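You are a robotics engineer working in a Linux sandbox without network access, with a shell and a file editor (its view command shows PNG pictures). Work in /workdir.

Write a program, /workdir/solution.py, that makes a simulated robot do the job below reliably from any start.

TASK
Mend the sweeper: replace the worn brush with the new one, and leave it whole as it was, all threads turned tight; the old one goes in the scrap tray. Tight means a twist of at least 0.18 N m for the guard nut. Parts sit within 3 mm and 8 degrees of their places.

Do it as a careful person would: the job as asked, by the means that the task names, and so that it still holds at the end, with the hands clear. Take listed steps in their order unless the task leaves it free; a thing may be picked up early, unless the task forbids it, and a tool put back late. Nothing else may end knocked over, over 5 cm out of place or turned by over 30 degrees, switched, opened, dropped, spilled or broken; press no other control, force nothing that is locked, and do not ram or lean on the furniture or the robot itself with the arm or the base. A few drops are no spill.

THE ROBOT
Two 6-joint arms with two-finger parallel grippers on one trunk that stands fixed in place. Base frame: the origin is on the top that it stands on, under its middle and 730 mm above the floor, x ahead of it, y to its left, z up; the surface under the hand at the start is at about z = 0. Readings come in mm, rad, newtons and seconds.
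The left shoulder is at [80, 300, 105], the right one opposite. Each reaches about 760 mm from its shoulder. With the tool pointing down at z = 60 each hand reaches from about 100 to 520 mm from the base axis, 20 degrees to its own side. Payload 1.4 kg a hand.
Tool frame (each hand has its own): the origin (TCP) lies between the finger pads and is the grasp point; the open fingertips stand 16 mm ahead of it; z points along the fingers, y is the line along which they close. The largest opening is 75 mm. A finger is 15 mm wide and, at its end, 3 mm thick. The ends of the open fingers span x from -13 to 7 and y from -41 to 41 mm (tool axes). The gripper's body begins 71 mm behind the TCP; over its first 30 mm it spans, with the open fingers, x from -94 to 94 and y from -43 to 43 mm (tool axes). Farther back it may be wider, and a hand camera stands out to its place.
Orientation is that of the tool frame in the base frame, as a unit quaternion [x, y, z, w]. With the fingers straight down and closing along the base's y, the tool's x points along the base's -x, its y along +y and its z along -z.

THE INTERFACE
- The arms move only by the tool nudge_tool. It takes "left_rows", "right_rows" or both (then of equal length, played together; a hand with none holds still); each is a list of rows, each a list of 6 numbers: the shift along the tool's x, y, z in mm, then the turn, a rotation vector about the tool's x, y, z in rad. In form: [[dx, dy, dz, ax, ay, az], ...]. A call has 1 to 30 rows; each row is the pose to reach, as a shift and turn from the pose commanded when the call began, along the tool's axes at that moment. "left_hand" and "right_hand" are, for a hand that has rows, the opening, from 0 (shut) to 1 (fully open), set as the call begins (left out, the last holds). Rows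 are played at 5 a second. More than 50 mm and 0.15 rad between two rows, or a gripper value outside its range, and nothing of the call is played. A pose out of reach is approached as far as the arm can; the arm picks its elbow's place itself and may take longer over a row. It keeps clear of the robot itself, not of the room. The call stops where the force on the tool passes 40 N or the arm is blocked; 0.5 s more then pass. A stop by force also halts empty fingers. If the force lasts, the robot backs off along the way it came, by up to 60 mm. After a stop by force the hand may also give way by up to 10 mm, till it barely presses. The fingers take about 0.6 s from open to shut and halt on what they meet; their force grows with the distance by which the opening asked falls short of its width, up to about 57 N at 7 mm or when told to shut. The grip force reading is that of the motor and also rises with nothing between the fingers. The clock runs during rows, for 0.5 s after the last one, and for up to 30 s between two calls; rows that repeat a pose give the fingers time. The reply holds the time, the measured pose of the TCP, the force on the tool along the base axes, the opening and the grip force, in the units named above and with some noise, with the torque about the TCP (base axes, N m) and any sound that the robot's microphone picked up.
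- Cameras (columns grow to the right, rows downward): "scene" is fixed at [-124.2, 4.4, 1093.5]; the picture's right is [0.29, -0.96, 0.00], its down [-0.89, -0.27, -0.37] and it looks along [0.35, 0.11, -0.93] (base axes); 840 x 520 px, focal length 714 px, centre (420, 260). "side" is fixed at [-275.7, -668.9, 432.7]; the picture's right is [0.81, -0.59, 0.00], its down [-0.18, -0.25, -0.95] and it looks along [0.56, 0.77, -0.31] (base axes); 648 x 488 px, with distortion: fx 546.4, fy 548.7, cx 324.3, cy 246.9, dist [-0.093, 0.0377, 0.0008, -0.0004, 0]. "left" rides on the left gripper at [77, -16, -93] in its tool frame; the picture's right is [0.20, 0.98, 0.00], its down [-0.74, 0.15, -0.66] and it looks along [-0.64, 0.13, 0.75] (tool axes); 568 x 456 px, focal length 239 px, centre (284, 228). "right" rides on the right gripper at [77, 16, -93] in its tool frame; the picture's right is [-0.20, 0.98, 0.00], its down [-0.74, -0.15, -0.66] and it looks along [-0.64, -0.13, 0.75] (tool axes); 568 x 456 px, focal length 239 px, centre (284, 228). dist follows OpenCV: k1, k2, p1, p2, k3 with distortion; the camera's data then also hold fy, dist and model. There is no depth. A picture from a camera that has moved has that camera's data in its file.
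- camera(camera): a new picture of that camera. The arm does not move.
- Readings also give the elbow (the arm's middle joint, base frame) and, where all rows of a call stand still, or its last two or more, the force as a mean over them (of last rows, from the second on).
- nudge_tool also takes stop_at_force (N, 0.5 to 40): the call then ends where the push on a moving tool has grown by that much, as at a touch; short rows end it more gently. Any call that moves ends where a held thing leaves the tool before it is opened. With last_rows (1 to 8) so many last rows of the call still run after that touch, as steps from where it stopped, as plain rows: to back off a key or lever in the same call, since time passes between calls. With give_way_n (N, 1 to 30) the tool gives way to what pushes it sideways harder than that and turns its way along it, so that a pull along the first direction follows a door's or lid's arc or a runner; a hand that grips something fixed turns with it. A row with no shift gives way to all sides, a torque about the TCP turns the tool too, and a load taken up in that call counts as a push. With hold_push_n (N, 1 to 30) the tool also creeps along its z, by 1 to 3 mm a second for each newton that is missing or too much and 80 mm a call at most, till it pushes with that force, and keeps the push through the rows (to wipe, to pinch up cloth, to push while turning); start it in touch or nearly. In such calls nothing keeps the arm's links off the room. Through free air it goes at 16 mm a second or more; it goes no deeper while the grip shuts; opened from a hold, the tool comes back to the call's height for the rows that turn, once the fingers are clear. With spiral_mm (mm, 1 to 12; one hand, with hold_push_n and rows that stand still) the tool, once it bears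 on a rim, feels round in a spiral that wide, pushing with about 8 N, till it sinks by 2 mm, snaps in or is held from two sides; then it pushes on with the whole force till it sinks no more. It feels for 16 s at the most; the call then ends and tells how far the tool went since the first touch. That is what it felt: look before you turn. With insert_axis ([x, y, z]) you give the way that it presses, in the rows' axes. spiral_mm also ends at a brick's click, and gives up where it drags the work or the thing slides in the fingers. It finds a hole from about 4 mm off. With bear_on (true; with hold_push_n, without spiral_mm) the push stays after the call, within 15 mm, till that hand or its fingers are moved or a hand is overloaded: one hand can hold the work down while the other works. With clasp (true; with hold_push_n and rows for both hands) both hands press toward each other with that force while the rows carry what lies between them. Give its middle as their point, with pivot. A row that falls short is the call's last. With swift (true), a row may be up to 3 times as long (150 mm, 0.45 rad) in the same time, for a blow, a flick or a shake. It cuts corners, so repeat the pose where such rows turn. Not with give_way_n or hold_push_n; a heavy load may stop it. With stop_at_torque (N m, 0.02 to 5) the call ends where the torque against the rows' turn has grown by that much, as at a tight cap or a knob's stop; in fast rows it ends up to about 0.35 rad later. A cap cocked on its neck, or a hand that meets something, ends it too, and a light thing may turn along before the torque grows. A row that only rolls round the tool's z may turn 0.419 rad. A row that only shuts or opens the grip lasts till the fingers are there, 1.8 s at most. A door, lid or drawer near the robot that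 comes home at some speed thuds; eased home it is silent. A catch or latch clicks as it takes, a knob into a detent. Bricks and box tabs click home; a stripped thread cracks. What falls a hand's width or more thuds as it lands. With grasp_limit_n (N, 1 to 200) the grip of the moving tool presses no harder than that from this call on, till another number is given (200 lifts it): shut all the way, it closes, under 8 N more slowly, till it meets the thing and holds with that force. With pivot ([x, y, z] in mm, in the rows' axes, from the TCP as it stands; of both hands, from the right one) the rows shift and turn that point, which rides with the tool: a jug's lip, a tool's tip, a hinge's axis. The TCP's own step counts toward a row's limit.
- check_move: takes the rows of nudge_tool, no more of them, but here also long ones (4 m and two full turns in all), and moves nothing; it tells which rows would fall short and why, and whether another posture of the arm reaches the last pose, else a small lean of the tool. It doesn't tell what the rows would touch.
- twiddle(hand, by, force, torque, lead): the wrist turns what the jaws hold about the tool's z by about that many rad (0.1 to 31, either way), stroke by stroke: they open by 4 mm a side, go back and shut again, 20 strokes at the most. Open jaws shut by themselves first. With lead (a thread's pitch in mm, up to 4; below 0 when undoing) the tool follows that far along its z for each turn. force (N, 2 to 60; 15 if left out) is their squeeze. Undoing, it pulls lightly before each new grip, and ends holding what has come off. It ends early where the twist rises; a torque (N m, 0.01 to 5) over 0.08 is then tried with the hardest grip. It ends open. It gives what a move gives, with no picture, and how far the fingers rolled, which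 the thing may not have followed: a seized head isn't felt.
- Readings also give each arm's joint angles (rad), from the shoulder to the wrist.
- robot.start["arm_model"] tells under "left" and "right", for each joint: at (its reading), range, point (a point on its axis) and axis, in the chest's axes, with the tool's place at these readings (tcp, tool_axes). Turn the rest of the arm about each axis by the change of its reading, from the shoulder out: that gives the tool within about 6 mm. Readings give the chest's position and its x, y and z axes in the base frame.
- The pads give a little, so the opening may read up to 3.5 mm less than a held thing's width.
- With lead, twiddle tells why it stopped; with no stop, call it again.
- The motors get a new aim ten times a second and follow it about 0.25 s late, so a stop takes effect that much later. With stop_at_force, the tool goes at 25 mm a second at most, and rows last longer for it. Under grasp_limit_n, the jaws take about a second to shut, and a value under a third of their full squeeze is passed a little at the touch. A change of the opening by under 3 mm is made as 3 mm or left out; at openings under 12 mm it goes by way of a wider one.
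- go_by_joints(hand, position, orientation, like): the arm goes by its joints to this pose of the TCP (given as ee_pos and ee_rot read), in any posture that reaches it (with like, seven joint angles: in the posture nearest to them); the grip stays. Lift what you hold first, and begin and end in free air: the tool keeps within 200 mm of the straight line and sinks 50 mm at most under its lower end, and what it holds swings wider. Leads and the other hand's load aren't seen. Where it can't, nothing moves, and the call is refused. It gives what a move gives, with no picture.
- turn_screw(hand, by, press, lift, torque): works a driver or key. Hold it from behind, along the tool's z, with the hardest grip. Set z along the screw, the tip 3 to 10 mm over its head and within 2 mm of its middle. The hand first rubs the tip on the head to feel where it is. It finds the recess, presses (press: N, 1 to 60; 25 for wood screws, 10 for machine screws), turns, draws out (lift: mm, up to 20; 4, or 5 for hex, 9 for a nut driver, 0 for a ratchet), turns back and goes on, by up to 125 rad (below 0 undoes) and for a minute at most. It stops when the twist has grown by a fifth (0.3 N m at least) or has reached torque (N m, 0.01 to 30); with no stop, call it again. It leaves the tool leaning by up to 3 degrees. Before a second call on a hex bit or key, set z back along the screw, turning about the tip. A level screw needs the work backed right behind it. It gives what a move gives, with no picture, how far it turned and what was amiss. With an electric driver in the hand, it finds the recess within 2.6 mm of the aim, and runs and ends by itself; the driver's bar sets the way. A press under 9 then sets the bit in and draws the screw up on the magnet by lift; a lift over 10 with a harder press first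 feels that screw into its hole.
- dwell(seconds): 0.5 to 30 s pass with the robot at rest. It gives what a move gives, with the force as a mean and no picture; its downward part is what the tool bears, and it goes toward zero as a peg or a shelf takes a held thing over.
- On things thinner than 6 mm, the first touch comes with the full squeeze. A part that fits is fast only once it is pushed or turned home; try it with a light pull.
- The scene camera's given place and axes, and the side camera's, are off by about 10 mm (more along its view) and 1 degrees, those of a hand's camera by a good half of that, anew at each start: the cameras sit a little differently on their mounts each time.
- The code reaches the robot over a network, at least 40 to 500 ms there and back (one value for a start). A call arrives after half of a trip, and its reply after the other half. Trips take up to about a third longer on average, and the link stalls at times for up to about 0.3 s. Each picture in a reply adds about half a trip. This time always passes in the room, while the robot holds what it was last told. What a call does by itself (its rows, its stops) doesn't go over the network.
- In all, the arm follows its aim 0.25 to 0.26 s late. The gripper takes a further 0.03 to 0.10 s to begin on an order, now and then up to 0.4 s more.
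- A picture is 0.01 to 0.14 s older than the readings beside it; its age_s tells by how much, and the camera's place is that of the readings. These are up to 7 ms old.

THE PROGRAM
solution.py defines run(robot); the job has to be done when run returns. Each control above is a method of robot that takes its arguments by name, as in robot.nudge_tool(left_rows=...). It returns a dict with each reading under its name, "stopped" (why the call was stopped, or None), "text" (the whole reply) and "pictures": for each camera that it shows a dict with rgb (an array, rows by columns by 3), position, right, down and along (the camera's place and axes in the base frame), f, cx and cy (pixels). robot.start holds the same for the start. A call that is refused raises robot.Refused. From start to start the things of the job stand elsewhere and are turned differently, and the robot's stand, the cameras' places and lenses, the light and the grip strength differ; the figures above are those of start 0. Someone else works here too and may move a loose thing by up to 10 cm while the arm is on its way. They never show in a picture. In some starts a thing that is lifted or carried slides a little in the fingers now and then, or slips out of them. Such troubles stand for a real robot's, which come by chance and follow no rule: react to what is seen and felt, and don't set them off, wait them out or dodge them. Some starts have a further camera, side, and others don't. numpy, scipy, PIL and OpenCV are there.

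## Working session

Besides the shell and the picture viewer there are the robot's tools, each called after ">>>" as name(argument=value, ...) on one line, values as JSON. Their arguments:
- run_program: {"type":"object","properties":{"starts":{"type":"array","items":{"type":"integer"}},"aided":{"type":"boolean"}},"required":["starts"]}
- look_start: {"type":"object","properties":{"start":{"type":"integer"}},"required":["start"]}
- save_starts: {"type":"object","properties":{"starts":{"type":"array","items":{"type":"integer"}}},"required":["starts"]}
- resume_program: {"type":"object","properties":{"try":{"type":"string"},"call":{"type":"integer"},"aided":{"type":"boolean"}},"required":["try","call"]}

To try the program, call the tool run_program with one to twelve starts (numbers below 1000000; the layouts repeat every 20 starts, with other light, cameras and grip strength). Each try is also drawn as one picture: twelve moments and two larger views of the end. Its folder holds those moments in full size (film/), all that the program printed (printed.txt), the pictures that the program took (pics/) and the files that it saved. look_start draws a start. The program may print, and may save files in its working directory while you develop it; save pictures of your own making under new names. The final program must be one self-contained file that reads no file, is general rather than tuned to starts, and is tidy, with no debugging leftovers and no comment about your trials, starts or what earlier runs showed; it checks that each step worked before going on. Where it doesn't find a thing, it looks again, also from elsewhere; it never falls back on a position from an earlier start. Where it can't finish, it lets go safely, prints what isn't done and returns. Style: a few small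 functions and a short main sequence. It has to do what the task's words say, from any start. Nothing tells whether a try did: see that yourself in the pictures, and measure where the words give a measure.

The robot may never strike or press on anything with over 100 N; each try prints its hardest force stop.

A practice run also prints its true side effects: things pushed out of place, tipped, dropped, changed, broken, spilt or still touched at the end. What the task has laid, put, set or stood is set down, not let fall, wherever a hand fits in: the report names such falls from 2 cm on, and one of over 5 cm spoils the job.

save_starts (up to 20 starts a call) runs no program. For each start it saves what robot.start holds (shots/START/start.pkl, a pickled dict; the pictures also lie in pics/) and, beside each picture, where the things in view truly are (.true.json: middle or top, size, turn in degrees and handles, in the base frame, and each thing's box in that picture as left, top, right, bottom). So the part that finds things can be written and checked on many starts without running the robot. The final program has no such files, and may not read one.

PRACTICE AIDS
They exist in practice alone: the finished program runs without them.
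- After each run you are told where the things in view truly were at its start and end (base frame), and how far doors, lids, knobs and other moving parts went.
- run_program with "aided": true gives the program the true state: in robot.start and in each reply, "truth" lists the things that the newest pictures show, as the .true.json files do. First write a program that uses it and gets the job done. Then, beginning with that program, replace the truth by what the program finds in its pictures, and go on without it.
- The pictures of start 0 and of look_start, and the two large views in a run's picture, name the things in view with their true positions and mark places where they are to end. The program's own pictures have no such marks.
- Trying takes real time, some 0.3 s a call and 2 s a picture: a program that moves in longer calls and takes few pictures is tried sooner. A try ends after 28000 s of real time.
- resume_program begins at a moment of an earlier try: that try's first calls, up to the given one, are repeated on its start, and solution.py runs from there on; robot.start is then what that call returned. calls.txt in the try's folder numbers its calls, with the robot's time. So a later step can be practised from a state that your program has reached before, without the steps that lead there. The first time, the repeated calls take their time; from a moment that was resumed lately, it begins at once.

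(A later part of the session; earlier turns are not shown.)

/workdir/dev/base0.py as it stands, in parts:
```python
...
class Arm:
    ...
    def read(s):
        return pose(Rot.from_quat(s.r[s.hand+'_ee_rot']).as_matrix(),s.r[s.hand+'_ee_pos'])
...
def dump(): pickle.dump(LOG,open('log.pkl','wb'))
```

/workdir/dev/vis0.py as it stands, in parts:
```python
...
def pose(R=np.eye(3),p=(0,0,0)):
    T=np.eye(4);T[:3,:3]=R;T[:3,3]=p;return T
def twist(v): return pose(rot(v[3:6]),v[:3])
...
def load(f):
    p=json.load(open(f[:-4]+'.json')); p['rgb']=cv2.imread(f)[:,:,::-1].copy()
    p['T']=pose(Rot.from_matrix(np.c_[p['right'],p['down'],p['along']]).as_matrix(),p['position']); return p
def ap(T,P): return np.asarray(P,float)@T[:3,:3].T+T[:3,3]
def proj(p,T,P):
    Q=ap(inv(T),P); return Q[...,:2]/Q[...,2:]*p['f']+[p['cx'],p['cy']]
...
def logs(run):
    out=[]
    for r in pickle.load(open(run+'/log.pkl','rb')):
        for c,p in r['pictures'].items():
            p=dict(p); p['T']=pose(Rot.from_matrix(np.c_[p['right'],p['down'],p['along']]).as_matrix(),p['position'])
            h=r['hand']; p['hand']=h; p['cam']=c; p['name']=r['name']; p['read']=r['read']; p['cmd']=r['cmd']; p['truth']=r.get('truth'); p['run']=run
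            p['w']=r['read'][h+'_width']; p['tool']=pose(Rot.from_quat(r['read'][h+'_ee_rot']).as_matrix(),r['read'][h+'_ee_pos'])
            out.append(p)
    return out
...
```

View /tmp/a.png

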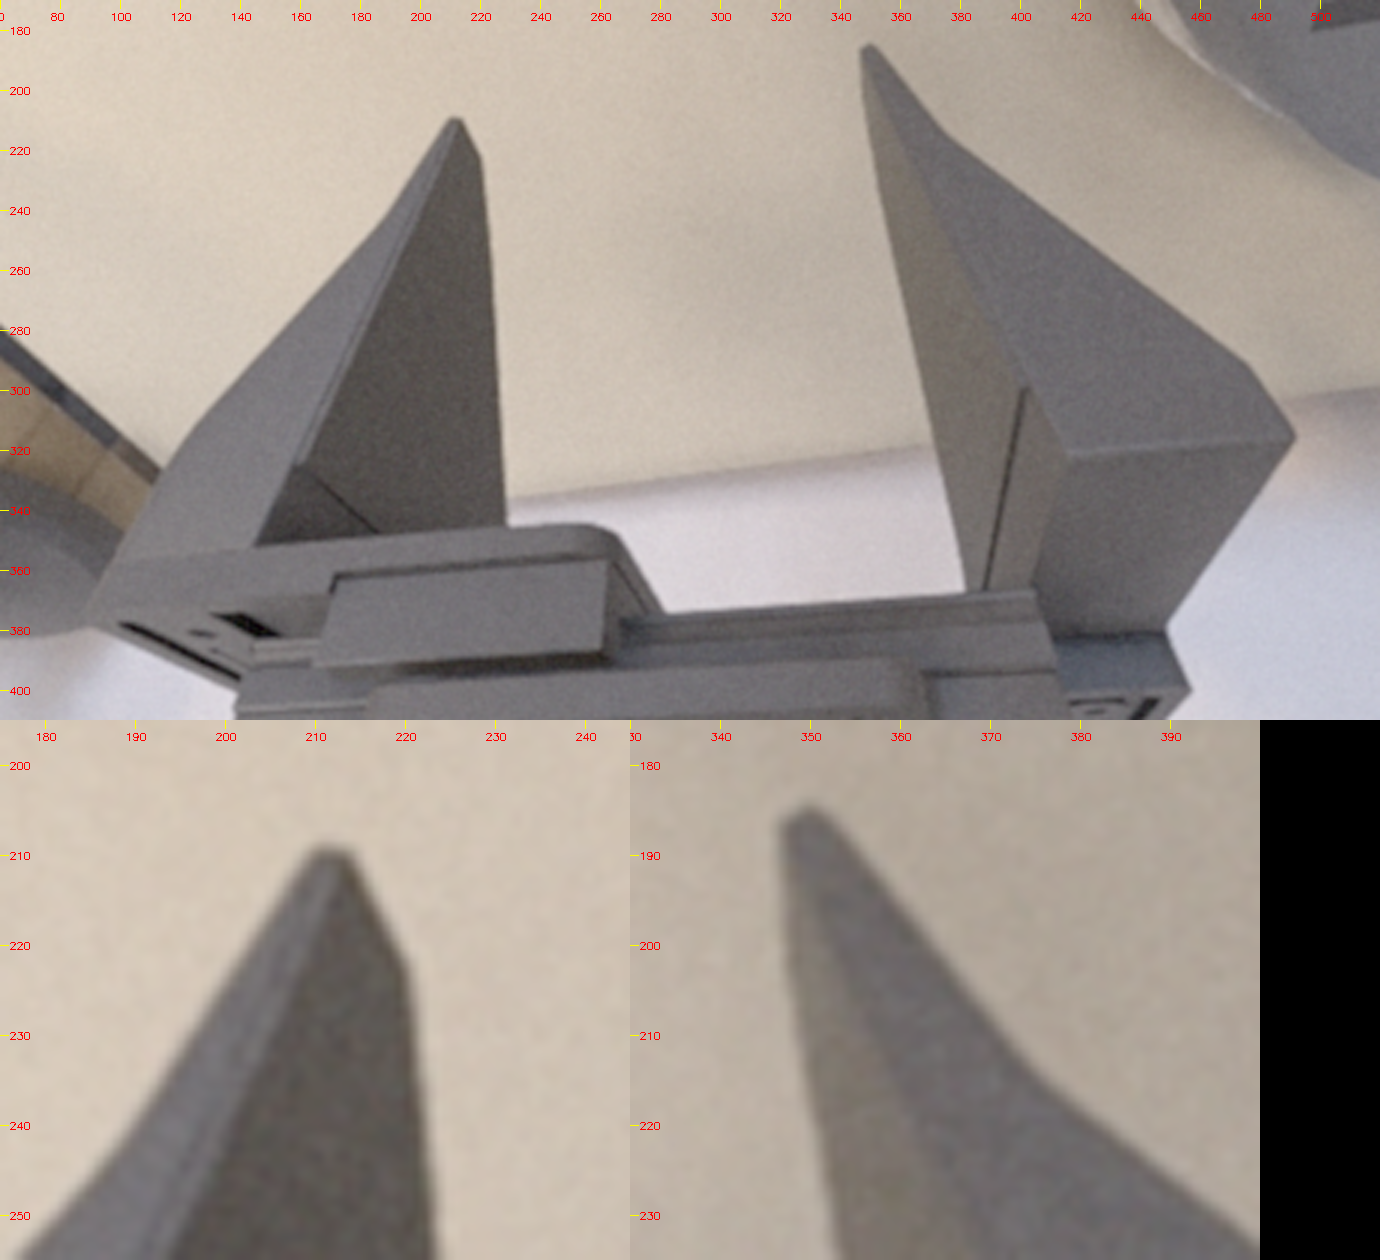

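```bash
cd /workdir; cat >> dev/vis0.py <<'E'
def nominal(hand):
    s=1 if hand=='left' else -1
    return pose(Rot.from_matrix(np.array([[s*0.203,0.979,0],[-0.7385,s*0.153,-0.6567],[-0.643,s*0.1333,0.754]]).T).as_matrix(),[77.2,-s*16,-93.7])
def search(I,uv,n,R,step=0.5):
    s=np.arange(-R-1,R+1+step/2,step); t=n[:,::-1]*[1,-1]
    prof=0
    for k in (-1,0,1):
        q=uv[:,None]+s[None,:,None]*n[:,None]+k*t[:,None]-0.5
        prof=prof+map_coordinates(I,[q[...,1],q[...,0]],order=1,mode='nearest')/3
    k=int(round(0.5/step))*2
    g=(prof[:,2*k:]-prof[:,:-2*k]); s=s[k:-k]
    i=np.clip(np.argmax(g*(1-0.3*(s/R)**2),1),1,len(s)-2); r=np.arange(len(uv))
    a,b,c=g[r,i-1],g[r,i],g[r,i+1]
    d=np.clip(0.5*(a-c)/np.minimum(a-2*b+c,-1e-6),-1,1)
    return s[i]+d*step,b
E
cat > dev/fingerfit.py <<'E'
import sys,glob; sys.path.insert(0,'dev')
from vis0 import *
from scipy.sparse import lil_matrix
p=load('shots/12/pics/000_right.png'); X=nominal('right')
# chain: inner far base, tip inner far, tip inner near, tip outer near, kink, shoulder
A=np.array([[228.3,344],[220,222],[213.5,209],[209.5,209.3],[189,241],[123,314]]);B=np.array([[375.5,337],[347.5,200],[346.5,186.5],[351,184.3],[374.5,214],[476,291]])
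def fing(V,w,s): return (V+[0,w/2,0])*[1,s,1]
def f(x):
    V=x[6:].reshape(-1,3); T=X@twist(x[:6])
    return np.r_[(proj(p,T,fing(V,75,-1))-A)[1:].ravel(),(proj(p,T,fing(V,75,1))-B)[1:].ravel(),(proj(p,T,fing(V,75,-1))-A)[0],V[:3,1]*3,x[:3]/5,x[3:6]/.01]
r=least_squares(f,np.r_[np.zeros(6),np.tile([0,0,0],6)]); V0=r.x[6:].reshape(-1,3); print(r.x[:6].round(3),V0.round(1),r.fun.round(1))
groups={}
for i in range(20):
    s=pickle.load(open(f'shots/{i}/start.pkl','rb'))
    for h in ('left','right'):
        if h=='left' and i not in (0,2,8,11,18,4): continue
        q=dict(s['pictures'][h]); q['w']=s[h+'_width']; q['hand']=h
        groups[i,h]=[q] if h=='right' else []
for i in (0,2,8,11,18,4):
    for q in logs(f'runs/003_start{i}'):
        if q['name']=='finger' and q['w']>15: groups[i,q['hand']].append(q)
for g in groups.values():
    for q in g: q['I']=cv2.GaussianBlur(q['rgb'].astype(np.float32).mean(2),(0,0),0.6)
N=[24,4,2,8,16]
def samples(V,w):
    P=[];D=[]
    for s in (-1,1):
        F=fing(V,w,s)
        for k,n in enumerate(N):
            t=(np.arange(n)+0.5)/n; t=0.5+(t-0.5)*(0.9 if n>4 else 0.7)
            P.append(F[k]+t[:,None]*(F[k+1]-F[k])); D.append(np.tile(s*(F[k+1]-F[k])/np.linalg.norm(F[k+1]-F[k]),(n,1)))
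    return np.vstack(P),np.vstack(D)
def meas(q,T,V,R):
    P,D=samples(V,q['w']); uv=proj(q,T,P); t=proj(q,T,P+D*0.1)-uv; t/=np.linalg.norm(t,axis=1)[:,None]; n=t[:,::-1]*[1,-1]
    d,g=search(q['I'],uv,n,R); ok=(g>8)&(uv[:,0]>3)&(uv[:,0]<565)
    return uv+d[:,None]*n,n,ok
def resid(q,T,V,m):
    P,_=samples(V,q['w']); return ((proj(q,T,P)-m[0])*m[1]).sum(1)*m[2]
keys=list(groups); xs=np.zeros((len(keys),6)); V=V0.copy()
def one(k,x,V,Rs):
    g=groups[k]; X=nominal(k[1])
    for R in Rs:
        ms=[meas(q,X@twist(x),V,R) for q in g]
        r=least_squares(lambda x:np.r_[np.concatenate([resid(q,X@twist(x),V,m) for q,m in zip(g,ms)]),x[:3]/10,x[3:]/.005],x,loss='cauchy',f_scale=R/6,x_scale=[1,1,1,.01,.01,.01]); x=r.x
    return x
for j,k in enumerate(keys): xs[j]=one(k,xs[j],V,(40,25,12,6,3))
for it in range(3):
    ms={k:[meas(q,nominal(k[1])@twist(xs[j]),V,3) for q in groups[k]] for j,k in enumerate(keys)}
    def F(z):
        V=z[:18].reshape(-1,3); xs=z[18:].reshape(-1,6); o=[V[:3,1]*30,[(V[0,2]-V0[0,2])*3,(V[5,2]-V0[5,2])*0.3]]
        for j,k in enumerate(keys):
            T=nominal(k[1])@twist(xs[j]); o+=[resid(q,T,V,m) for q,m in zip(groups[k],ms[k])]+[xs[j,:3]/10,xs[j,3:]/.01]
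        return np.concatenate(o)
    r=least_squares(F,np.r_[V.ravel(),xs.ravel()],loss='cauchy',f_scale=0.5,x_scale=np.r_[np.ones(18),np.tile([1,1,1,.01,.01,.01],len(keys))],max_nfev=15)
    V=r.x[:18].reshape(-1,3); xs=r.x[18:].reshape(-1,6); print(V.round(2),np.median(abs(r.fun)))
for j,k in enumerate(keys):
    T=nominal(k[1])@twist(xs[j]); e=np.concatenate([resid(q,T,V,m)[m[2]] for q,m in zip(groups[k],ms[k])])
    print(k,xs[j,:3].round(1),np.degrees(xs[j,3:]).round(2),len(e),np.median(abs(e)).round(2),np.median(e).round(2),(abs(e)<1).mean().round(2))
print(xs.mean(0),xs.std(0))
pickle.dump((V,dict(zip(keys,xs))),open('dev/finger.pkl','wb'))
E
time python3 dev/fingerfit.py
```

```text
[ 7.144 -1.117 -0.973 -0.008 -0.032 -0.021] [[-49.5  -0.  -38. ]
 [ -3.5   0.   15.2]
 [  5.9  -0.   15. ]
 [  6.7   2.1  14.7]
 [  3.1   8.8  -6.8]
 [-10.1  37.  -40.2]] [-0.3 -1.7 -0.1 -0.9 -0.2 -1.4 -0.1 -1.   0.2  3.   0.1  1.6  0.4  0.8
  0.2  1.3  0.1  0.9 -0.2 -2.3 -0.   0.  -0.   0.1 -0.1  1.4 -0.2 -0.2
 -0.8 -3.2 -2.1]
[[-53.19   1.65 -37.03]
 [ -6.61  -0.38  16.92]
 [  4.29   0.29  18.14]
 [  5.04   2.61  17.98]
 [  4.56   7.88  -9.37]
 [  1.65  28.65 -51.74]] 0.1587378708818532
[[-55.54   2.38 -36.59]
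 [ -8.11  -0.49  16.2 ]
 [  3.05   0.38  18.67]
 [  4.08   2.67  18.1 ]
 [  4.18   7.54  -9.33]
 [  3.93  26.55 -54.04]] 0.11972639320142506
[[-57.08   2.51 -37.99]
 [ -8.97  -0.46  15.62]
 [  2.54   0.34  18.25]
 [  3.57   2.67  17.71]
 [  3.75   7.5   -9.7 ]
 [  3.66  25.86 -53.17]] 0.1008475893975877
(0, 'left') [-1.2  1.   7.4] [0.07 0.14 0.41] 412 0.13 -0.01 0.95
(0, 'right') [ 4.2 -3.7  1.6] [-0.12 -0.24 -0.36] 496 0.12 -0.02 0.94
(1, 'right') [ 0.6 -0.  -4.9] [0.18 0.08 0.46] 97 0.1 0.01 0.99
(2, 'left') [ 4.4 -3.1 -6.6] [ 0.26  0.26 -0.27] 416 0.11 -0.0 0.96
(2, 'right') [ 3.5  1.8 -4.7] [-0.03  0.29  0.38] 510 0.11 -0.04 0.92
(3, 'right') [-0.5  1.2  7.5] [ 0.32  0.15 -0.21] 101 0.06 -0.01 1.0
(4, 'left') [-2.  -4.6 13.2] [0.17 0.16 0.15] 426 0.13 -0.02 0.92
(4, 'right') [-1.   3.8 14.6] [-0.29 -0.03  0.47] 509 0.11 -0.01 0.99
(5, 'right') [-0.   6.7  8. ] [-0.14 -0.04  0.03] 92 0.09 0.02 0.97
(6, 'right') [55.8 38.9  4. ] [ 13.02 -18.07   9.03] 62 0.46 0.05 0.61
(7, 'right') [-2.7 -7.7  6.4] [ 0.12  0.18 -0.58] 94 0.07 0.01 1.0
(8, 'left') [ 2.8 -0.7  3.3] [-0.12  0.3   0.  ] 407 0.1 0.01 0.98
(8, 'right') [ -3.2   1.8 -10.1] [ 0.06 -0.04  0.25] 468 0.13 0.03 0.97
(9, 'right') [-3.7 -6.4 10.1] [ 0.13  0.06 -0.59] 102 0.08 -0.02 0.99
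(10, 'right') [-0.9 -5.3 -6.8] [-0.84 -0.77 -0.55] 107 0.08 -0.03 0.99
(11, 'left') [-1.3 -2.9 -4.5] [ 0.23  0.25 -0.15] 413 0.1 -0.02 0.93
(11, 'right') [1.1 0.6 4.9] [ 0.03 -0.49  0.06] 479 0.13 -0.02 0.98
(12, 'right') [3.7 0.7 1. ] [ 0.01 -0.33 -0.06] 107 0.08 0.01 0.99
(13, 'right') [ 4.2  1.5 -1.8] [-0.23 -0.83 -0.52] 99 0.09 0.0 1.0
(14, 'right') [ 3.9 -4.1  0.2] [-0.56  0.13  0.39] 98 0.07 -0.03 0.99
(15, 'right') [ 9.5  0.9 10.5] [ 0.18 -0.64  0.14] 103 0.11 0.03 0.95
(16, 'right') [ 0.4 -4.  11.4] [-0.04 -0.27  0.45] 103 0.08 -0.03 1.0
(17, 'right') [ 5.4 -6.4  1.3] [-0.22  0.08 -0.79] 105 0.09 -0.03 0.99
(18, 'left') [ 1.9 -7.4 -4.2] [-0.08 -0.15  0.5 ] 422 0.12 -0.0 0.97
(18, 'right') [ 2.7  6.6 16.7] [-0.48  0.2   0.58] 498 0.11 -0.03 0.98
(19, 'right') [ 3.  -9.7  4. ] [-0.04 -0.27 -0.27] 105 0.09 -0.01 1.0
[ 3.47699079 -0.02286631  3.17951523  0.00778028 -0.0133483   0.00600478] [10.88360953  8.83246598  7.10692293  0.04412656  0.0606626   0.03108069]
real	1m43.345s
user	1m50.861s
sys	0m0.416s
```

```bash
cd /workdir; python3 - <<'E'
import re
s=open('dev/fingerfit.py').read()
s=s.replace("        if h=='left' and i not in","        if i==6 or h=='left' and i not in")
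s=s.replace("V0=r.x[6:].reshape(-1,3);","V0=np.array([[-54,2.5,-38],[-8,0,16],[3.5,0,16],[4.5,2.5,16],[4.7,7.5,-11],[4.6,26,-54.]]);")
s=s.replace("o=[V[:3,1]*30,[(V[0,2]-V0[0,2])*3,(V[5,2]-V0[5,2])*0.3]]","o=[V[1:3,1]*1,[(V[0,2]-V0[0,2])*3,(V[5,2]-V0[5,2])*0.3],xs[:,3:].mean(0)*300,(xs[:,:3].mean(0))*0.5]")
s=s.replace("xs[j,:3]/10,xs[j,3:]/.01]","xs[j,:3]/50,xs[j,3:]/.03]").replace("max_nfev=15","max_nfev=12")
s=s.replace("    print(k,xs","    if j<4: print(k,xs")
open('dev/fingerfit.py','w').write(s)
E
time python3 dev/fingerfit.py | tail -32
```

```text
 [ -8.    0.   16. ]
 [  3.5   0.   16. ]
 [  4.5   2.5  16. ]
 [  4.7   7.5 -11. ]
 [  4.6  26.  -54. ]] [-0.3 -1.7 -0.1 -0.9 -0.2 -1.4 -0.1 -1.   0.2  3.   0.1  1.6  0.4  0.8
  0.2  1.3  0.1  0.9 -0.2 -2.3 -0.   0.  -0.   0.1 -0.1  1.4 -0.2 -0.2
 -0.8 -3.2 -2.1]
[[-51.86   2.29 -38.  ]
 [ -6.95  -0.48  11.67]
 [  4.16   0.36  13.9 ]
 [  5.2    2.64  13.62]
 [  5.36   7.5  -13.92]
 [  5.35  24.32 -53.86]] 0.1059759581264342
[[-53.21   2.32 -38.  ]
 [ -7.83  -0.47  12.28]
 [  3.58   0.31  14.81]
 [  4.63   2.65  14.39]
 [  4.75   7.51 -13.05]
 [  4.69  24.76 -54.  ]] 0.0969725857183279
[[-53.22   2.32 -38.  ]
 [ -7.95  -0.46  12.22]
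 [  3.53   0.33  14.93]
 [  4.61   2.66  14.41]
 [  4.76   7.5  -13.02]
 [  4.65  24.8  -54.03]] 0.09870509949266679
(0, 'left') [-1.   2.5  4.3] [0.13 0.16 0.42] 417 0.13 -0.01 0.95
(0, 'right') [ 4.  -2.1 -1.6] [-0.07 -0.24 -0.37] 499 0.11 -0.01 0.95
(1, 'right') [ 0.3  1.6 -8.1] [0.24 0.1  0.44] 97 0.09 0.0 0.99
(2, 'left') [ 4.6 -1.5 -9.8] [ 0.33  0.28 -0.25] 420 0.11 -0.01 0.97
[ 1.21542697e+00 -5.37601517e-02 -2.41009958e-02 -2.15495883e-04
 -8.80694625e-04 -3.04445541e-04] [3.00735612e+00 4.24008851e+00 7.24728337e+00 4.86473764e-03
 5.32304696e-03 7.20345627e-03]
real	0m57.848s
user	1m1.754s
sys	0m0.394s
```

```bash
cd /workdir; mkdir -p src; cat > src/10_geom.py <<'E'
import cv2
import numpy as np
from scipy.ndimage import map_coordinates
from scipy.spatial.transform import Rotation

inv, norm = np.linalg.inv, np.linalg.norm
X, Y, Z = np.eye(3)


# ---------------------------------------------------------------- poses (4 x 4 matrices, mm)

def pose(position=(0, 0, 0), turn=(0, 0, 0)):
    T = np.eye(4)
    T[:3, :3] = cv2.Rodrigues(np.array(turn, float))[0]
    T[:3, 3] = position
    return T


def frame(position, axes):
    return pose(position, Rotation.from_matrix(axes).as_rotvec())


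def turn_of(T):
    return Rotation.from_matrix(T[:3, :3]).as_rotvec()


def place(T, points):
    return np.asarray(points, float) @ T[:3, :3].T + T[:3, 3]


def unit(v):
    return v / np.maximum(norm(v, axis=-1, keepdims=True), 1e-9)


E
cat > src/20_fit.py <<'E'
# ---------------------------------------------------------------- outlines and their fit to a picture
# An outline is an array of rows: point (3), tangent (3), colour channel, sign.  With sign +1 the
# channel is higher to the left of the tangent, as the camera sees it.

GREY, WARM, GREEN, RED = range(4)
CHANNELS = np.array([[1 / 3, 1 / 3, 1 / 3], [0.7, 0, -0.7], [-0.7, 1, -0.3], [0.7, -0.7, 0]], np.float32)


def stroke(a, b, channel, sign=1, gap=3.0, trim=1.5):
    a, b = np.array(a, float), np.array(b, float)
    length = norm(b - a)
    n = max(2, int(length / gap))
    along = np.linspace(min(trim, length / 3), length - min(trim, length / 3), n)[:, None]
    tangent = (b - a) / length
    return np.hstack([a + along * tangent, np.tile([*tangent, channel, sign], (n, 1))])


def corners(x, y, z, half_x, half_y):
    return np.array([[x + i * half_x, y + j * half_y, z] for i, j in ((1, -1), (1, 1), (-1, 1), (-1, -1))], float)


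def loop(points, channel, sign=1, gap=3.0):
    return np.vstack([stroke(a, b, channel, sign, gap) for a, b in zip(points, np.roll(points, -1, 0))])


def ring(centre, radius, channel, sign, n):
    a = (np.arange(n) + 0.5) * 2 * np.pi / n
    c, s, o = np.cos(a), np.sin(a), np.zeros(n)
    return np.c_[centre + radius * np.c_[c, s, o], -s, c, o, o + channel, o + sign]


def moved(T, outline):
    return np.c_[place(T, outline[:, :3]), outline[:, 3:6] @ T[:3, :3].T, outline[:, 6:]]


class View:
    """One picture; `eye` is the camera's pose, `hidden` marks the pixels that the hand covers."""

    def __init__(self, picture):
        self.rgb = picture["rgb"]
        self.f, self.centre = picture["f"], np.array([picture["cx"], picture["cy"]])
        self.eye = frame(picture["position"], np.c_[picture["right"], picture["down"], picture["along"]])
        self.smooth = cv2.GaussianBlur(self.rgb.astype(np.float32), (0, 0), 0.6)
        self.planes = np.moveaxis(self.smooth @ CHANNELS.T, 2, 0)
        self.hidden = np.zeros(self.rgb.shape[:2], np.uint8)

    def pixels(self, in_camera):
        return in_camera[..., :2] / np.maximum(in_camera[..., 2:], 1.0) * self.f + self.centre

    def project(self, points):
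        return self.pixels(place(inv(self.eye), points))

    def on_level(self, pixels, z):
        pixels = np.asarray(pixels, float)
        rays = np.concatenate([(pixels - self.centre) / self.f, np.ones_like(pixels[..., :1])], -1) @ self.eye[:3, :3].T
        return self.eye[:3, 3] + rays * (z - self.eye[2, 3]) / np.minimum(rays[..., 2:], -1e-3)

    def shows(self, pixels):
        h, w = self.hidden.shape
        u, v = np.clip(pixels[..., 0], 0, w - 1).astype(int), np.clip(pixels[..., 1], 0, h - 1).astype(int)
        return (u > 2) & (u < w - 3) & (v > 2) & (v < h - 3) & (self.hidden[v, u] == 0)

    def trace(self, outline):
        """Pixels and uphill normals of an outline that is given in the camera's frame."""
        at = self.pixels(outline[:, :3])
        tangent = unit(self.pixels(outline[:, :3] + 0.1 * outline[:, 3:6]) - at)
        return at, tangent[:, ::-1] * [1, -1] * outline[:, 7:]

    def edges(self, at, normal, channel, reach):
        """The steepest rise along each normal: its offset in pixels and its contrast."""
        steps = np.arange(-reach - 1.5, reach + 1.6, 0.5)
        side = normal[:, None, None, ::-1] * [1, -1] * np.array([-1, 0, 1])[:, None]
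        p = at[:, None, None] + steps[:, None, None] * normal[:, None, None] + side - 0.5
        level = np.broadcast_to(channel[:, None, None], p.shape[:3])
        profile = map_coordinates(self.planes, [level, p[..., 1], p[..., 0]], order=1, mode="nearest").mean(2)
        rise, steps = profile[:, 4:] - profile[:, :-4], steps[2:-2]
        rows, i = np.arange(len(at)), np.argmax(rise * (1 - 0.4 * (steps / (reach + 0.5)) ** 2), 1)
        i = np.clip(i, 1, len(steps) - 2)
        a, b, c = rise[rows, i - 1], rise[rows, i], rise[rows, i + 1]
        offset = steps[i] + 0.5 * np.clip(0.5 * (a - c) / np.minimum(a - 2 * b + c, -1e-6), -1, 1)
        grey = map_coordinates(self.planes[GREY], [at[:, 1], at[:, 0]], order=1, mode="nearest")
        return offset, b / (grey + 20)


class Fit:
    """Fits the pose of a shape near a guess.  `shape(eye)` gives its outline as seen from that point of
    its own frame; `slack` is the guess's uncertainty along and about the shape's axes."""

    def __init__(self, view, shape, guess, slack, reaches=(6, 4, 2.5, 2), shift=None):
        self.view, self.shape, self.guess, self.slack = view, shape, guess, np.array(slack, float)
        self.x = np.zeros(6)
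        for reach in reaches:
            self.refine(reach, shift)
            shift = None
        self.pose = self.pose_at(self.x)

    def pose_at(self, x):
        return self.guess @ pose(x[:3] * self.slack[:3], x[3:] * self.slack[3:])

    def refine(self, reach, shift):
        view, to_camera = self.view, inv(self.view.eye)
        T = to_camera @ self.pose_at(self.x)
        outline = self.shape(inv(T)[:3, 3])
        at, normal = view.trace(moved(T, outline))
        if shift is not None:
            at = shift(at)
        seen = view.shows(at) & (place(T, outline[:, :3])[:, 2] > 20)
        outline, at, normal = outline[seen], at[seen], normal[seen]
        offset, contrast = view.edges(at, normal, outline[:, 6], reach)
        target, trust = at + offset[:, None] * normal, np.clip((contrast - 0.02) / 0.08, 0, 1)

        def misses(x):
            return ((view.pixels(place(to_camera @ self.pose_at(x), outline[:, :3])) - target) * normal).sum(1)

        for spread in reach * np.array([3 if shift else 0.6, 0.6, 0.3, 0.2]):
            miss = misses(self.x)
            slope = np.array([(misses(self.x + 1e-3 * e) - miss) / 1e-3 for e in np.eye(6)])
            weight = trust / (1 + (miss / spread) ** 2) ** 2 / max(0.6, spread) ** 2
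            self.firmness = slope * weight @ slope.T + np.eye(6)
            self.x = self.x - np.linalg.solve(self.firmness, slope * weight @ miss + self.x)
        self.outline, self.miss = outline, misses(self.x)
        self.hits = (abs(self.miss) < 1.0) & (trust > 0.3)
        self.count, self.share = int(self.hits.sum()), self.hits.sum() / max(len(outline), 1)


def likely_shifts(view, outline, radius, keep):
    """Shifts, turns and zooms of the picture that lay the outline on edges, the best first."""
    at, normal = view.trace(moved(inv(view.eye), outline))
    near = np.all(abs(at - view.centre) < view.centre + radius, 1)
    at, normal, channel = at[near][::2], normal[near][::2], outline[near, 6][::2].astype(int)
    if len(at) < 8:
        return []
    soft = np.array([cv2.GaussianBlur(p, (0, 0), 1.8) for p in view.planes])
    dv, du = np.array(np.gradient(soft, axis=(1, 2))) / (soft[GREY] + 20) * (view.hidden == 0)
    scale = 0.015 + np.hypot(du, dv)
    pad = ((0, 0), (3 * radius + 40,) * 2, (3 * radius + 40,) * 2)
    du, dv = np.pad(du / scale, pad), np.pad(dv / scale, pad)
    middle, found = at.mean(0), []
    for angle in (-0.07, -0.035, 0, 0.035, 0.07):
        for zoom in (0.94, 0.97, 1, 1.03, 1.06):
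            M = zoom * pose(turn=angle * Z)[:2, :2]
            score = 0
            for (u, v), n, c in zip(((at - middle) @ M + middle).astype(int) + pad[1][0], normal, channel):
                window = c, slice(v - radius, v + radius + 1, 2), slice(u - radius, u + radius + 1, 2)
                score = score + np.maximum(n[0] * du[window] + n[1] * dv[window], 0) ** 2
            v, u = np.unravel_index(np.argmax(score), score.shape)
            found.append((score[v, u], M, middle + 2 * np.array([u, v]) - radius))
    found.sort(key=lambda f: -f[0])
    return [lambda p, M=M, to=to: (p - middle) @ M + to for _, M, to in found[:keep]]


def search(view, shape, guess, slack, radius=40):
    """A fit from a rough guess."""
    outline = moved(guess, shape(place(inv(guess), view.eye[:3, 3])))
    shifts = [None] + likely_shifts(view, outline, radius, 4)
    return max((Fit(view, shape, guess, slack, (7, 6, 4, 2.5, 2), s) for s in shifts), key=lambda f: f.count)


E
cat > dev/common.py <<'E'
import sys,glob,pickle,json
for _f in sorted(glob.glob('/workdir/src/[0-8]*.py')): exec(compile(open(_f).read(),_f,'exec'))
def logs(run):
    out=[]
    for r in pickle.load(open(run+'/log.pkl','rb')):
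        for c,p in r['pictures'].items():
            p=dict(p); h=r['hand']; p['hand']=h; p['cam']=c; p['name']=r['name']; p['read']=r['read']; p['cmd']=r['cmd']; p['truth']=r.get('truth'); p['run']=run
            p['w']=r['read'][h+'_width']; p['tool']=pose(r['read'][h+'_ee_pos'],Rotation.from_quat(r['read'][h+'_ee_rot']).as_rotvec())
            out.append(p)
    return out
def loadpic(f):
    p=json.load(open(f[:-4]+'.json')); p['rgb']=cv2.imread(f)[:,:,::-1].copy(); return p
def mont(ims,cols):
    h=max(i.shape[0] for i in ims);w=max(i.shape[1] for i in ims); rows=-(-len(ims)//cols)
    M=np.zeros((rows*h,cols*w,3),np.uint8)
    for k,i in enumerate(ims): M[k//cols*h:k//cols*h+i.shape[0],k%cols*w:k%cols*w+i.shape[1]]=i
    return M
def gam(im,g=0.6): return (255*(im/255.)**g).astype(np.uint8)
def up(im,s): return cv2.resize(im,None,fx=s,fy=s,interpolation=cv2.INTER_CUBIC if s>1 else cv2.INTER_AREA)
def save(f,im): cv2.imwrite(f,np.ascontiguousarray(im[:,:,::-1]))
def draw(fits,s=1,text=''):
    if not isinstance(fits,list): fits=[fits]
    v=fits[0].view; im=gam(v.rgb,0.7); im[v.hidden>0]//=2; im=up(im,s)
    for f in fits:
        for p,h in zip(f.view.project(place(f.pose,f.outline[:,:3])),f.hits):
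            cv2.circle(im,tuple((p*s*4-2).astype(int)),3,(0,255,0) if h else (255,0,255),-1,cv2.LINE_AA,2)
    cv2.putText(im,text+' '.join(f'{f.count} {f.share:.2f}' for f in fits),(3,14),0,0.5,(255,255,0),1)
    return im
def ortho(v,z,x0,x1,y0,y1,s,T=np.eye(4)):
    A,B=np.meshgrid(np.arange(x1,x0,-1/s),np.arange(y1,y0,-1/s),indexing='ij')
    uv=v.project(place(T,np.stack([A,B,A*0+z],-1))).astype(np.float32)
    return cv2.remap(v.rgb,uv[...,0]-0.5,uv[...,1]-0.5,cv2.INTER_CUBIC)
def pv(T): return f'{T[:3,3].round(1)} {np.degrees(turn_of(T)).round(1)}'
np.set_printoptions(suppress=True,linewidth=200)
E
cat > src/30_shapes.py <<'E'
# ---------------------------------------------------------------- shapes

FINGER = np.array([[-53.2, 2.3, -38.0], [-7.95, -0.45, 12.2], [3.55, 0.35, 14.9], [4.6, 2.65, 14.4],
                   [4.75, 7.5, -13.0], [4.65, 24.8, -54.0]])
FINGER_ROOT = np.array([[5, 30, -62], [5, 32, -80], [-60, 32, -80], [-60, 0, -80], [5, 0, -80]])


def finger_points(points, width, side):
    return (points + [0, width / 2, 0]) * [1, side, 1]


def fingers(width):
    rows = []
    for side in (-1, 1):
        p = finger_points(FINGER, width, side)
        rows += [stroke(a, b, GREY, -side, gap=2.0, trim=1.0) for a, b in zip(p, p[1:])]
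    return np.vstack(rows)


def hand_mask(view, tool, width):
    mask = np.zeros_like(view.hidden)
    body = np.array([[x, y, z] for x in (-60, 25) for y in (-70, 70) for z in (-71, -100)])
    parts = [body]
    for side in (-1, 1):
        p = finger_points(np.vstack([FINGER, FINGER_ROOT]), width, side)
        parts += [p[:5], p[[0, 1, *range(4, len(p))]]]
    for part in parts:
        at = np.clip(view.project(place(tool, part)), -3000, 3000)
        cv2.fillConvexPoly(mask, cv2.convexHull(at.round().astype(np.int32)), 1)
    return cv2.dilate(mask, np.ones((7, 7), np.uint8))
E
cat > dev/deckfit.py <<'E'
exec(open('/workdir/dev/common.py').read())
import vis0
V,xs=pickle.load(open('dev/finger.pkl','rb'))
D=dict(lx=-100,lhx=25,lhy=45,gx=132,gy=42,ghx=10,ghy=9,c1x=77,c1y=128,c2x=123,c2y=86,chx=4,chy=8,bx=76,bhx=28,bhy=55,R=165,wx=18,wy=71,sx=-100,sy=112,sr=4,zl=72,zg=72,zc=72,zb=73,zr=72,zs=73.5)
def model(d,eye):
    o=[loop(corners(d['lx'],0,d['zl'],d['lhx'],d['lhy']),GREY,1,3)]
    for s in (1,-1):
        o+=[loop(corners(d['gx'],s*d['gy'],d['zg'],d['ghx'],d['ghy']),WARM,1,3),loop(corners(d['c1x'],s*d['c1y'],d['zc'],d['chx'],d['chy']),GREY,-1,3),loop(corners(d['c2x'],s*d['c2y'],d['zc'],d['chx'],d['chy']),GREY,-1,3)]
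        o+=[ring([d['sx'],s*d['sy'],d['zs']],d['sr'],GREY,1,8)]
    o+=[loop(corners(d['bx'],0,d['zb'],d['bhx'],d['bhy']),GREY,-1,5)]
    r=ring([0,0,d['zr']],d['R'],GREY,-1,120); u=ring([0,0,72],165,0,0,120)[:,:2]
    o+=[r[((eye[:2]-u)*u).sum(1)<-165*10]]
    c=corners(0,0,81,29,110)
    for a,b in zip(c,np.roll(c,-1,0)):
        n=np.cross(b-a,Z); dz=-9*Z*((eye-a)@n>0)
        o.append(stroke(a+dz,b+dz,WARM))
    o+=[loop(corners(0,0,81,d['wx'],d['wy']),WARM,-1)]
    return np.vstack(o)
import time
fits=[]
for i in (0,2,8,11,18,4):
    for p in logs(f'runs/003_start{i}'):
        if p['name']!='deck': continue
        v=View(p); M=vis0.nominal(p['hand'])@vis0.twist(xs[i,p['hand']]); tool=v.eye@inv(vis0.nominal(p['hand'])); v.eye=tool@M
        v.hidden=hand_mask(v,tool,p['w'])
        sw=[t for t in json.load(open(f'shots/{i}/pics/000_scene.true.json'))['things'] if t['name']=='upturned sweeper'][0]['centre']
        t=time.time(); f=search(v,lambda e:model(D,e),pose([sw[0],sw[1],0]),[15,15,15,.08,.08,.08]); f.p=p; f.sw=sw; f.tool=tool; f.i=i
        fits.append(f)
print([(f.count,float(f.share.round(2))) for f in fits],time.time()-t)
save('/tmp/a.png',mont([draw(f,0.75) for f in fits[36:48]],4))
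pickle.dump([(f.p,f.view.eye,f.view.hidden,f.pose,f.sw,f.tool,f.i) for f in fits],open('/tmp/fits.pkl','wb'))
E
cd /workdir; time PYTHONPATH=dev python3 dev/deckfit.py
```

```text
Traceback (most recent call last):
  File "/workdir/dev/deckfit.py", line 1, in <module>
    exec(open('/workdir/dev/common.py').read())
    ~~~~^^^^^^^^^^^^^^^^^^^^^^^^^^^^^^^^^^^^^^^
  File "<string>", line 2, in <module>
  File "/workdir/src/10_geom.py", line 1, in <module>
    import cv2
ModuleNotFoundError: No module named 'cv2'

real	0m0.070s
user	0m0.041s
sys	0m0.019s
```

View /tmp/a.png

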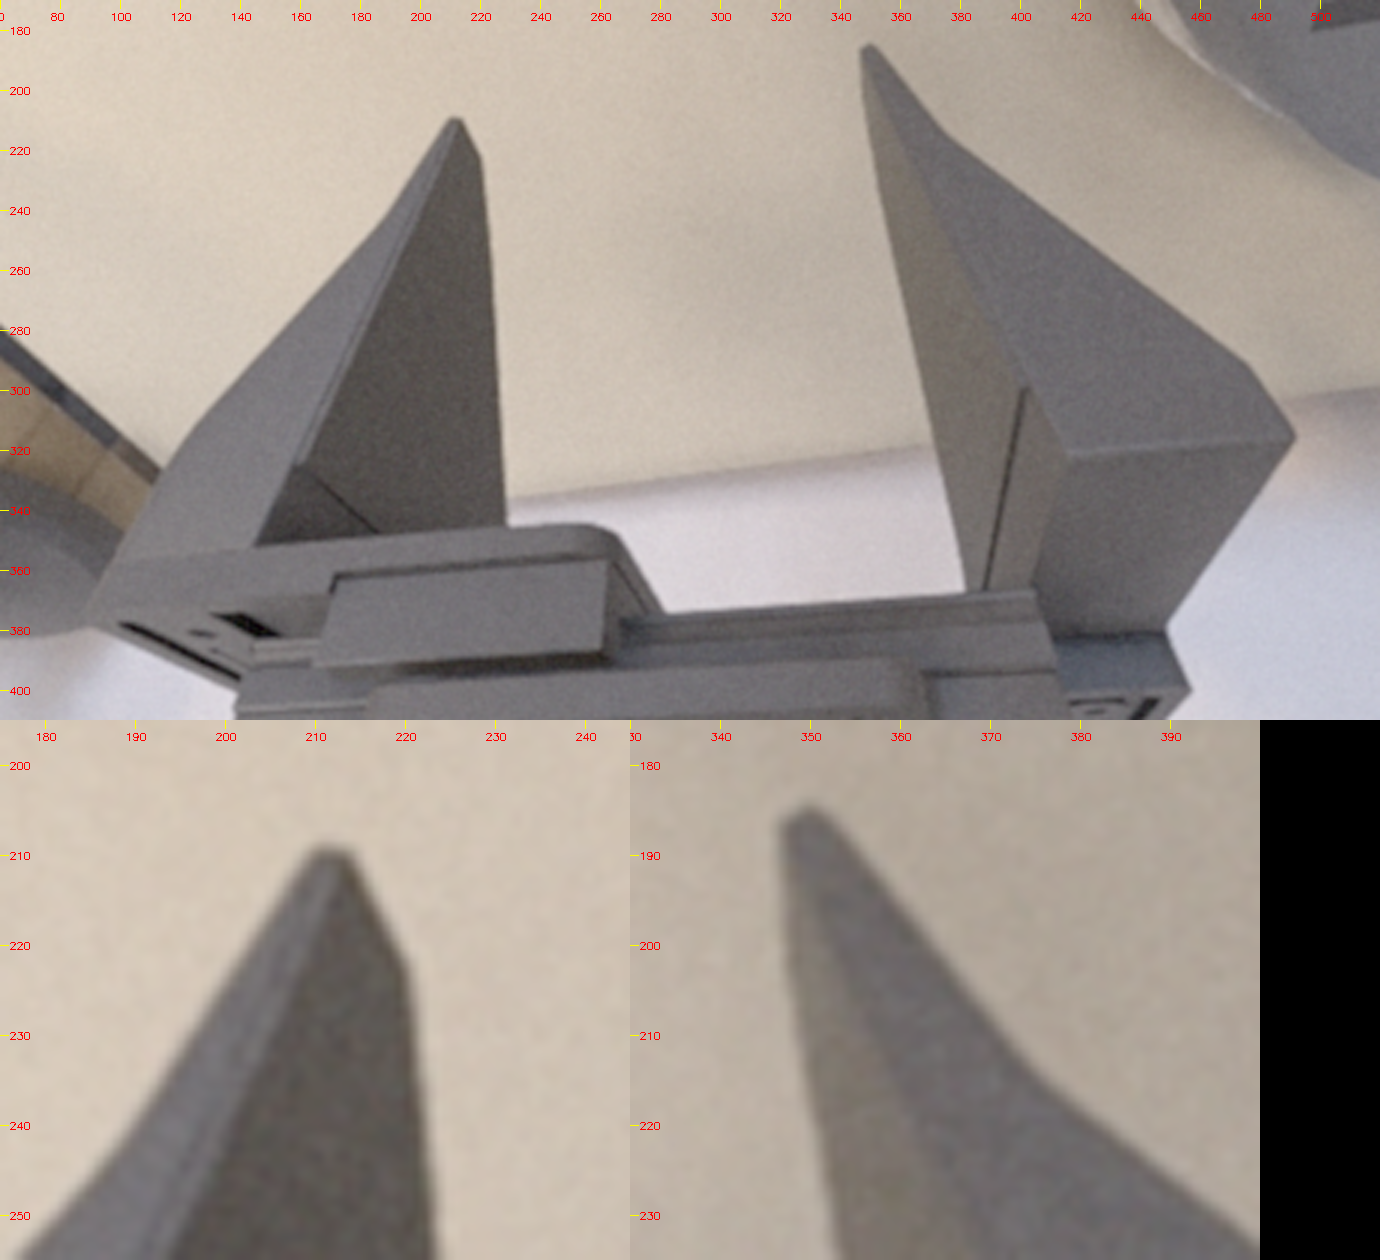

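```bash
cd /workdir; time python3 dev/deckfit.py
```

```text
[(439, 0.88), (415, 0.88), (425, 0.81), (494, 0.87), (441, 0.8), (446, 0.87), (480, 0.87), (465, 0.89), (468, 0.87), (512, 0.86), (423, 0.8), (453, 0.83), (448, 0.87), (429, 0.86), (424, 0.82), (461, 0.77), (442, 0.83), (424, 0.85), (446, 0.88), (412, 0.87), (406, 0.87), (483, 0.84), (407, 0.79), (427, 0.83), (453, 0.88), (442, 0.88), (428, 0.81), (484, 0.82), (447, 0.79), (437, 0.84), (450, 0.82), (442, 0.85), (436, 0.81), (507, 0.84), (419, 0.74), (429, 0.79), (461, 0.88), (432, 0.87), (444, 0.84), (503, 0.84), (427, 0.8), (448, 0.86), (446, 0.88), (433, 0.89), (437, 0.83), (492, 0.85), (448, 0.79), (426, 0.83), (462, 0.88), (443, 0.87), (424, 0.8), (476, 0.78), (437, 0.8), (442, 0.85), (410, 0.89), (430, 0.88), (428, 0.83), (450, 0.87), (429, 0.79), (394, 0.82), (450, 0.89), (448, 0.9), (453, 0.85), (504, 0.87), (433, 0.79), (454, 0.86), (403, 0.88), (413, 0.91), (428, 0.84), (470, 0.86), (412, 0.79), (390, 0.84)] 0.3129608631134033
real	0m24.332s
user	0m23.193s
sys	0m1.175s
```

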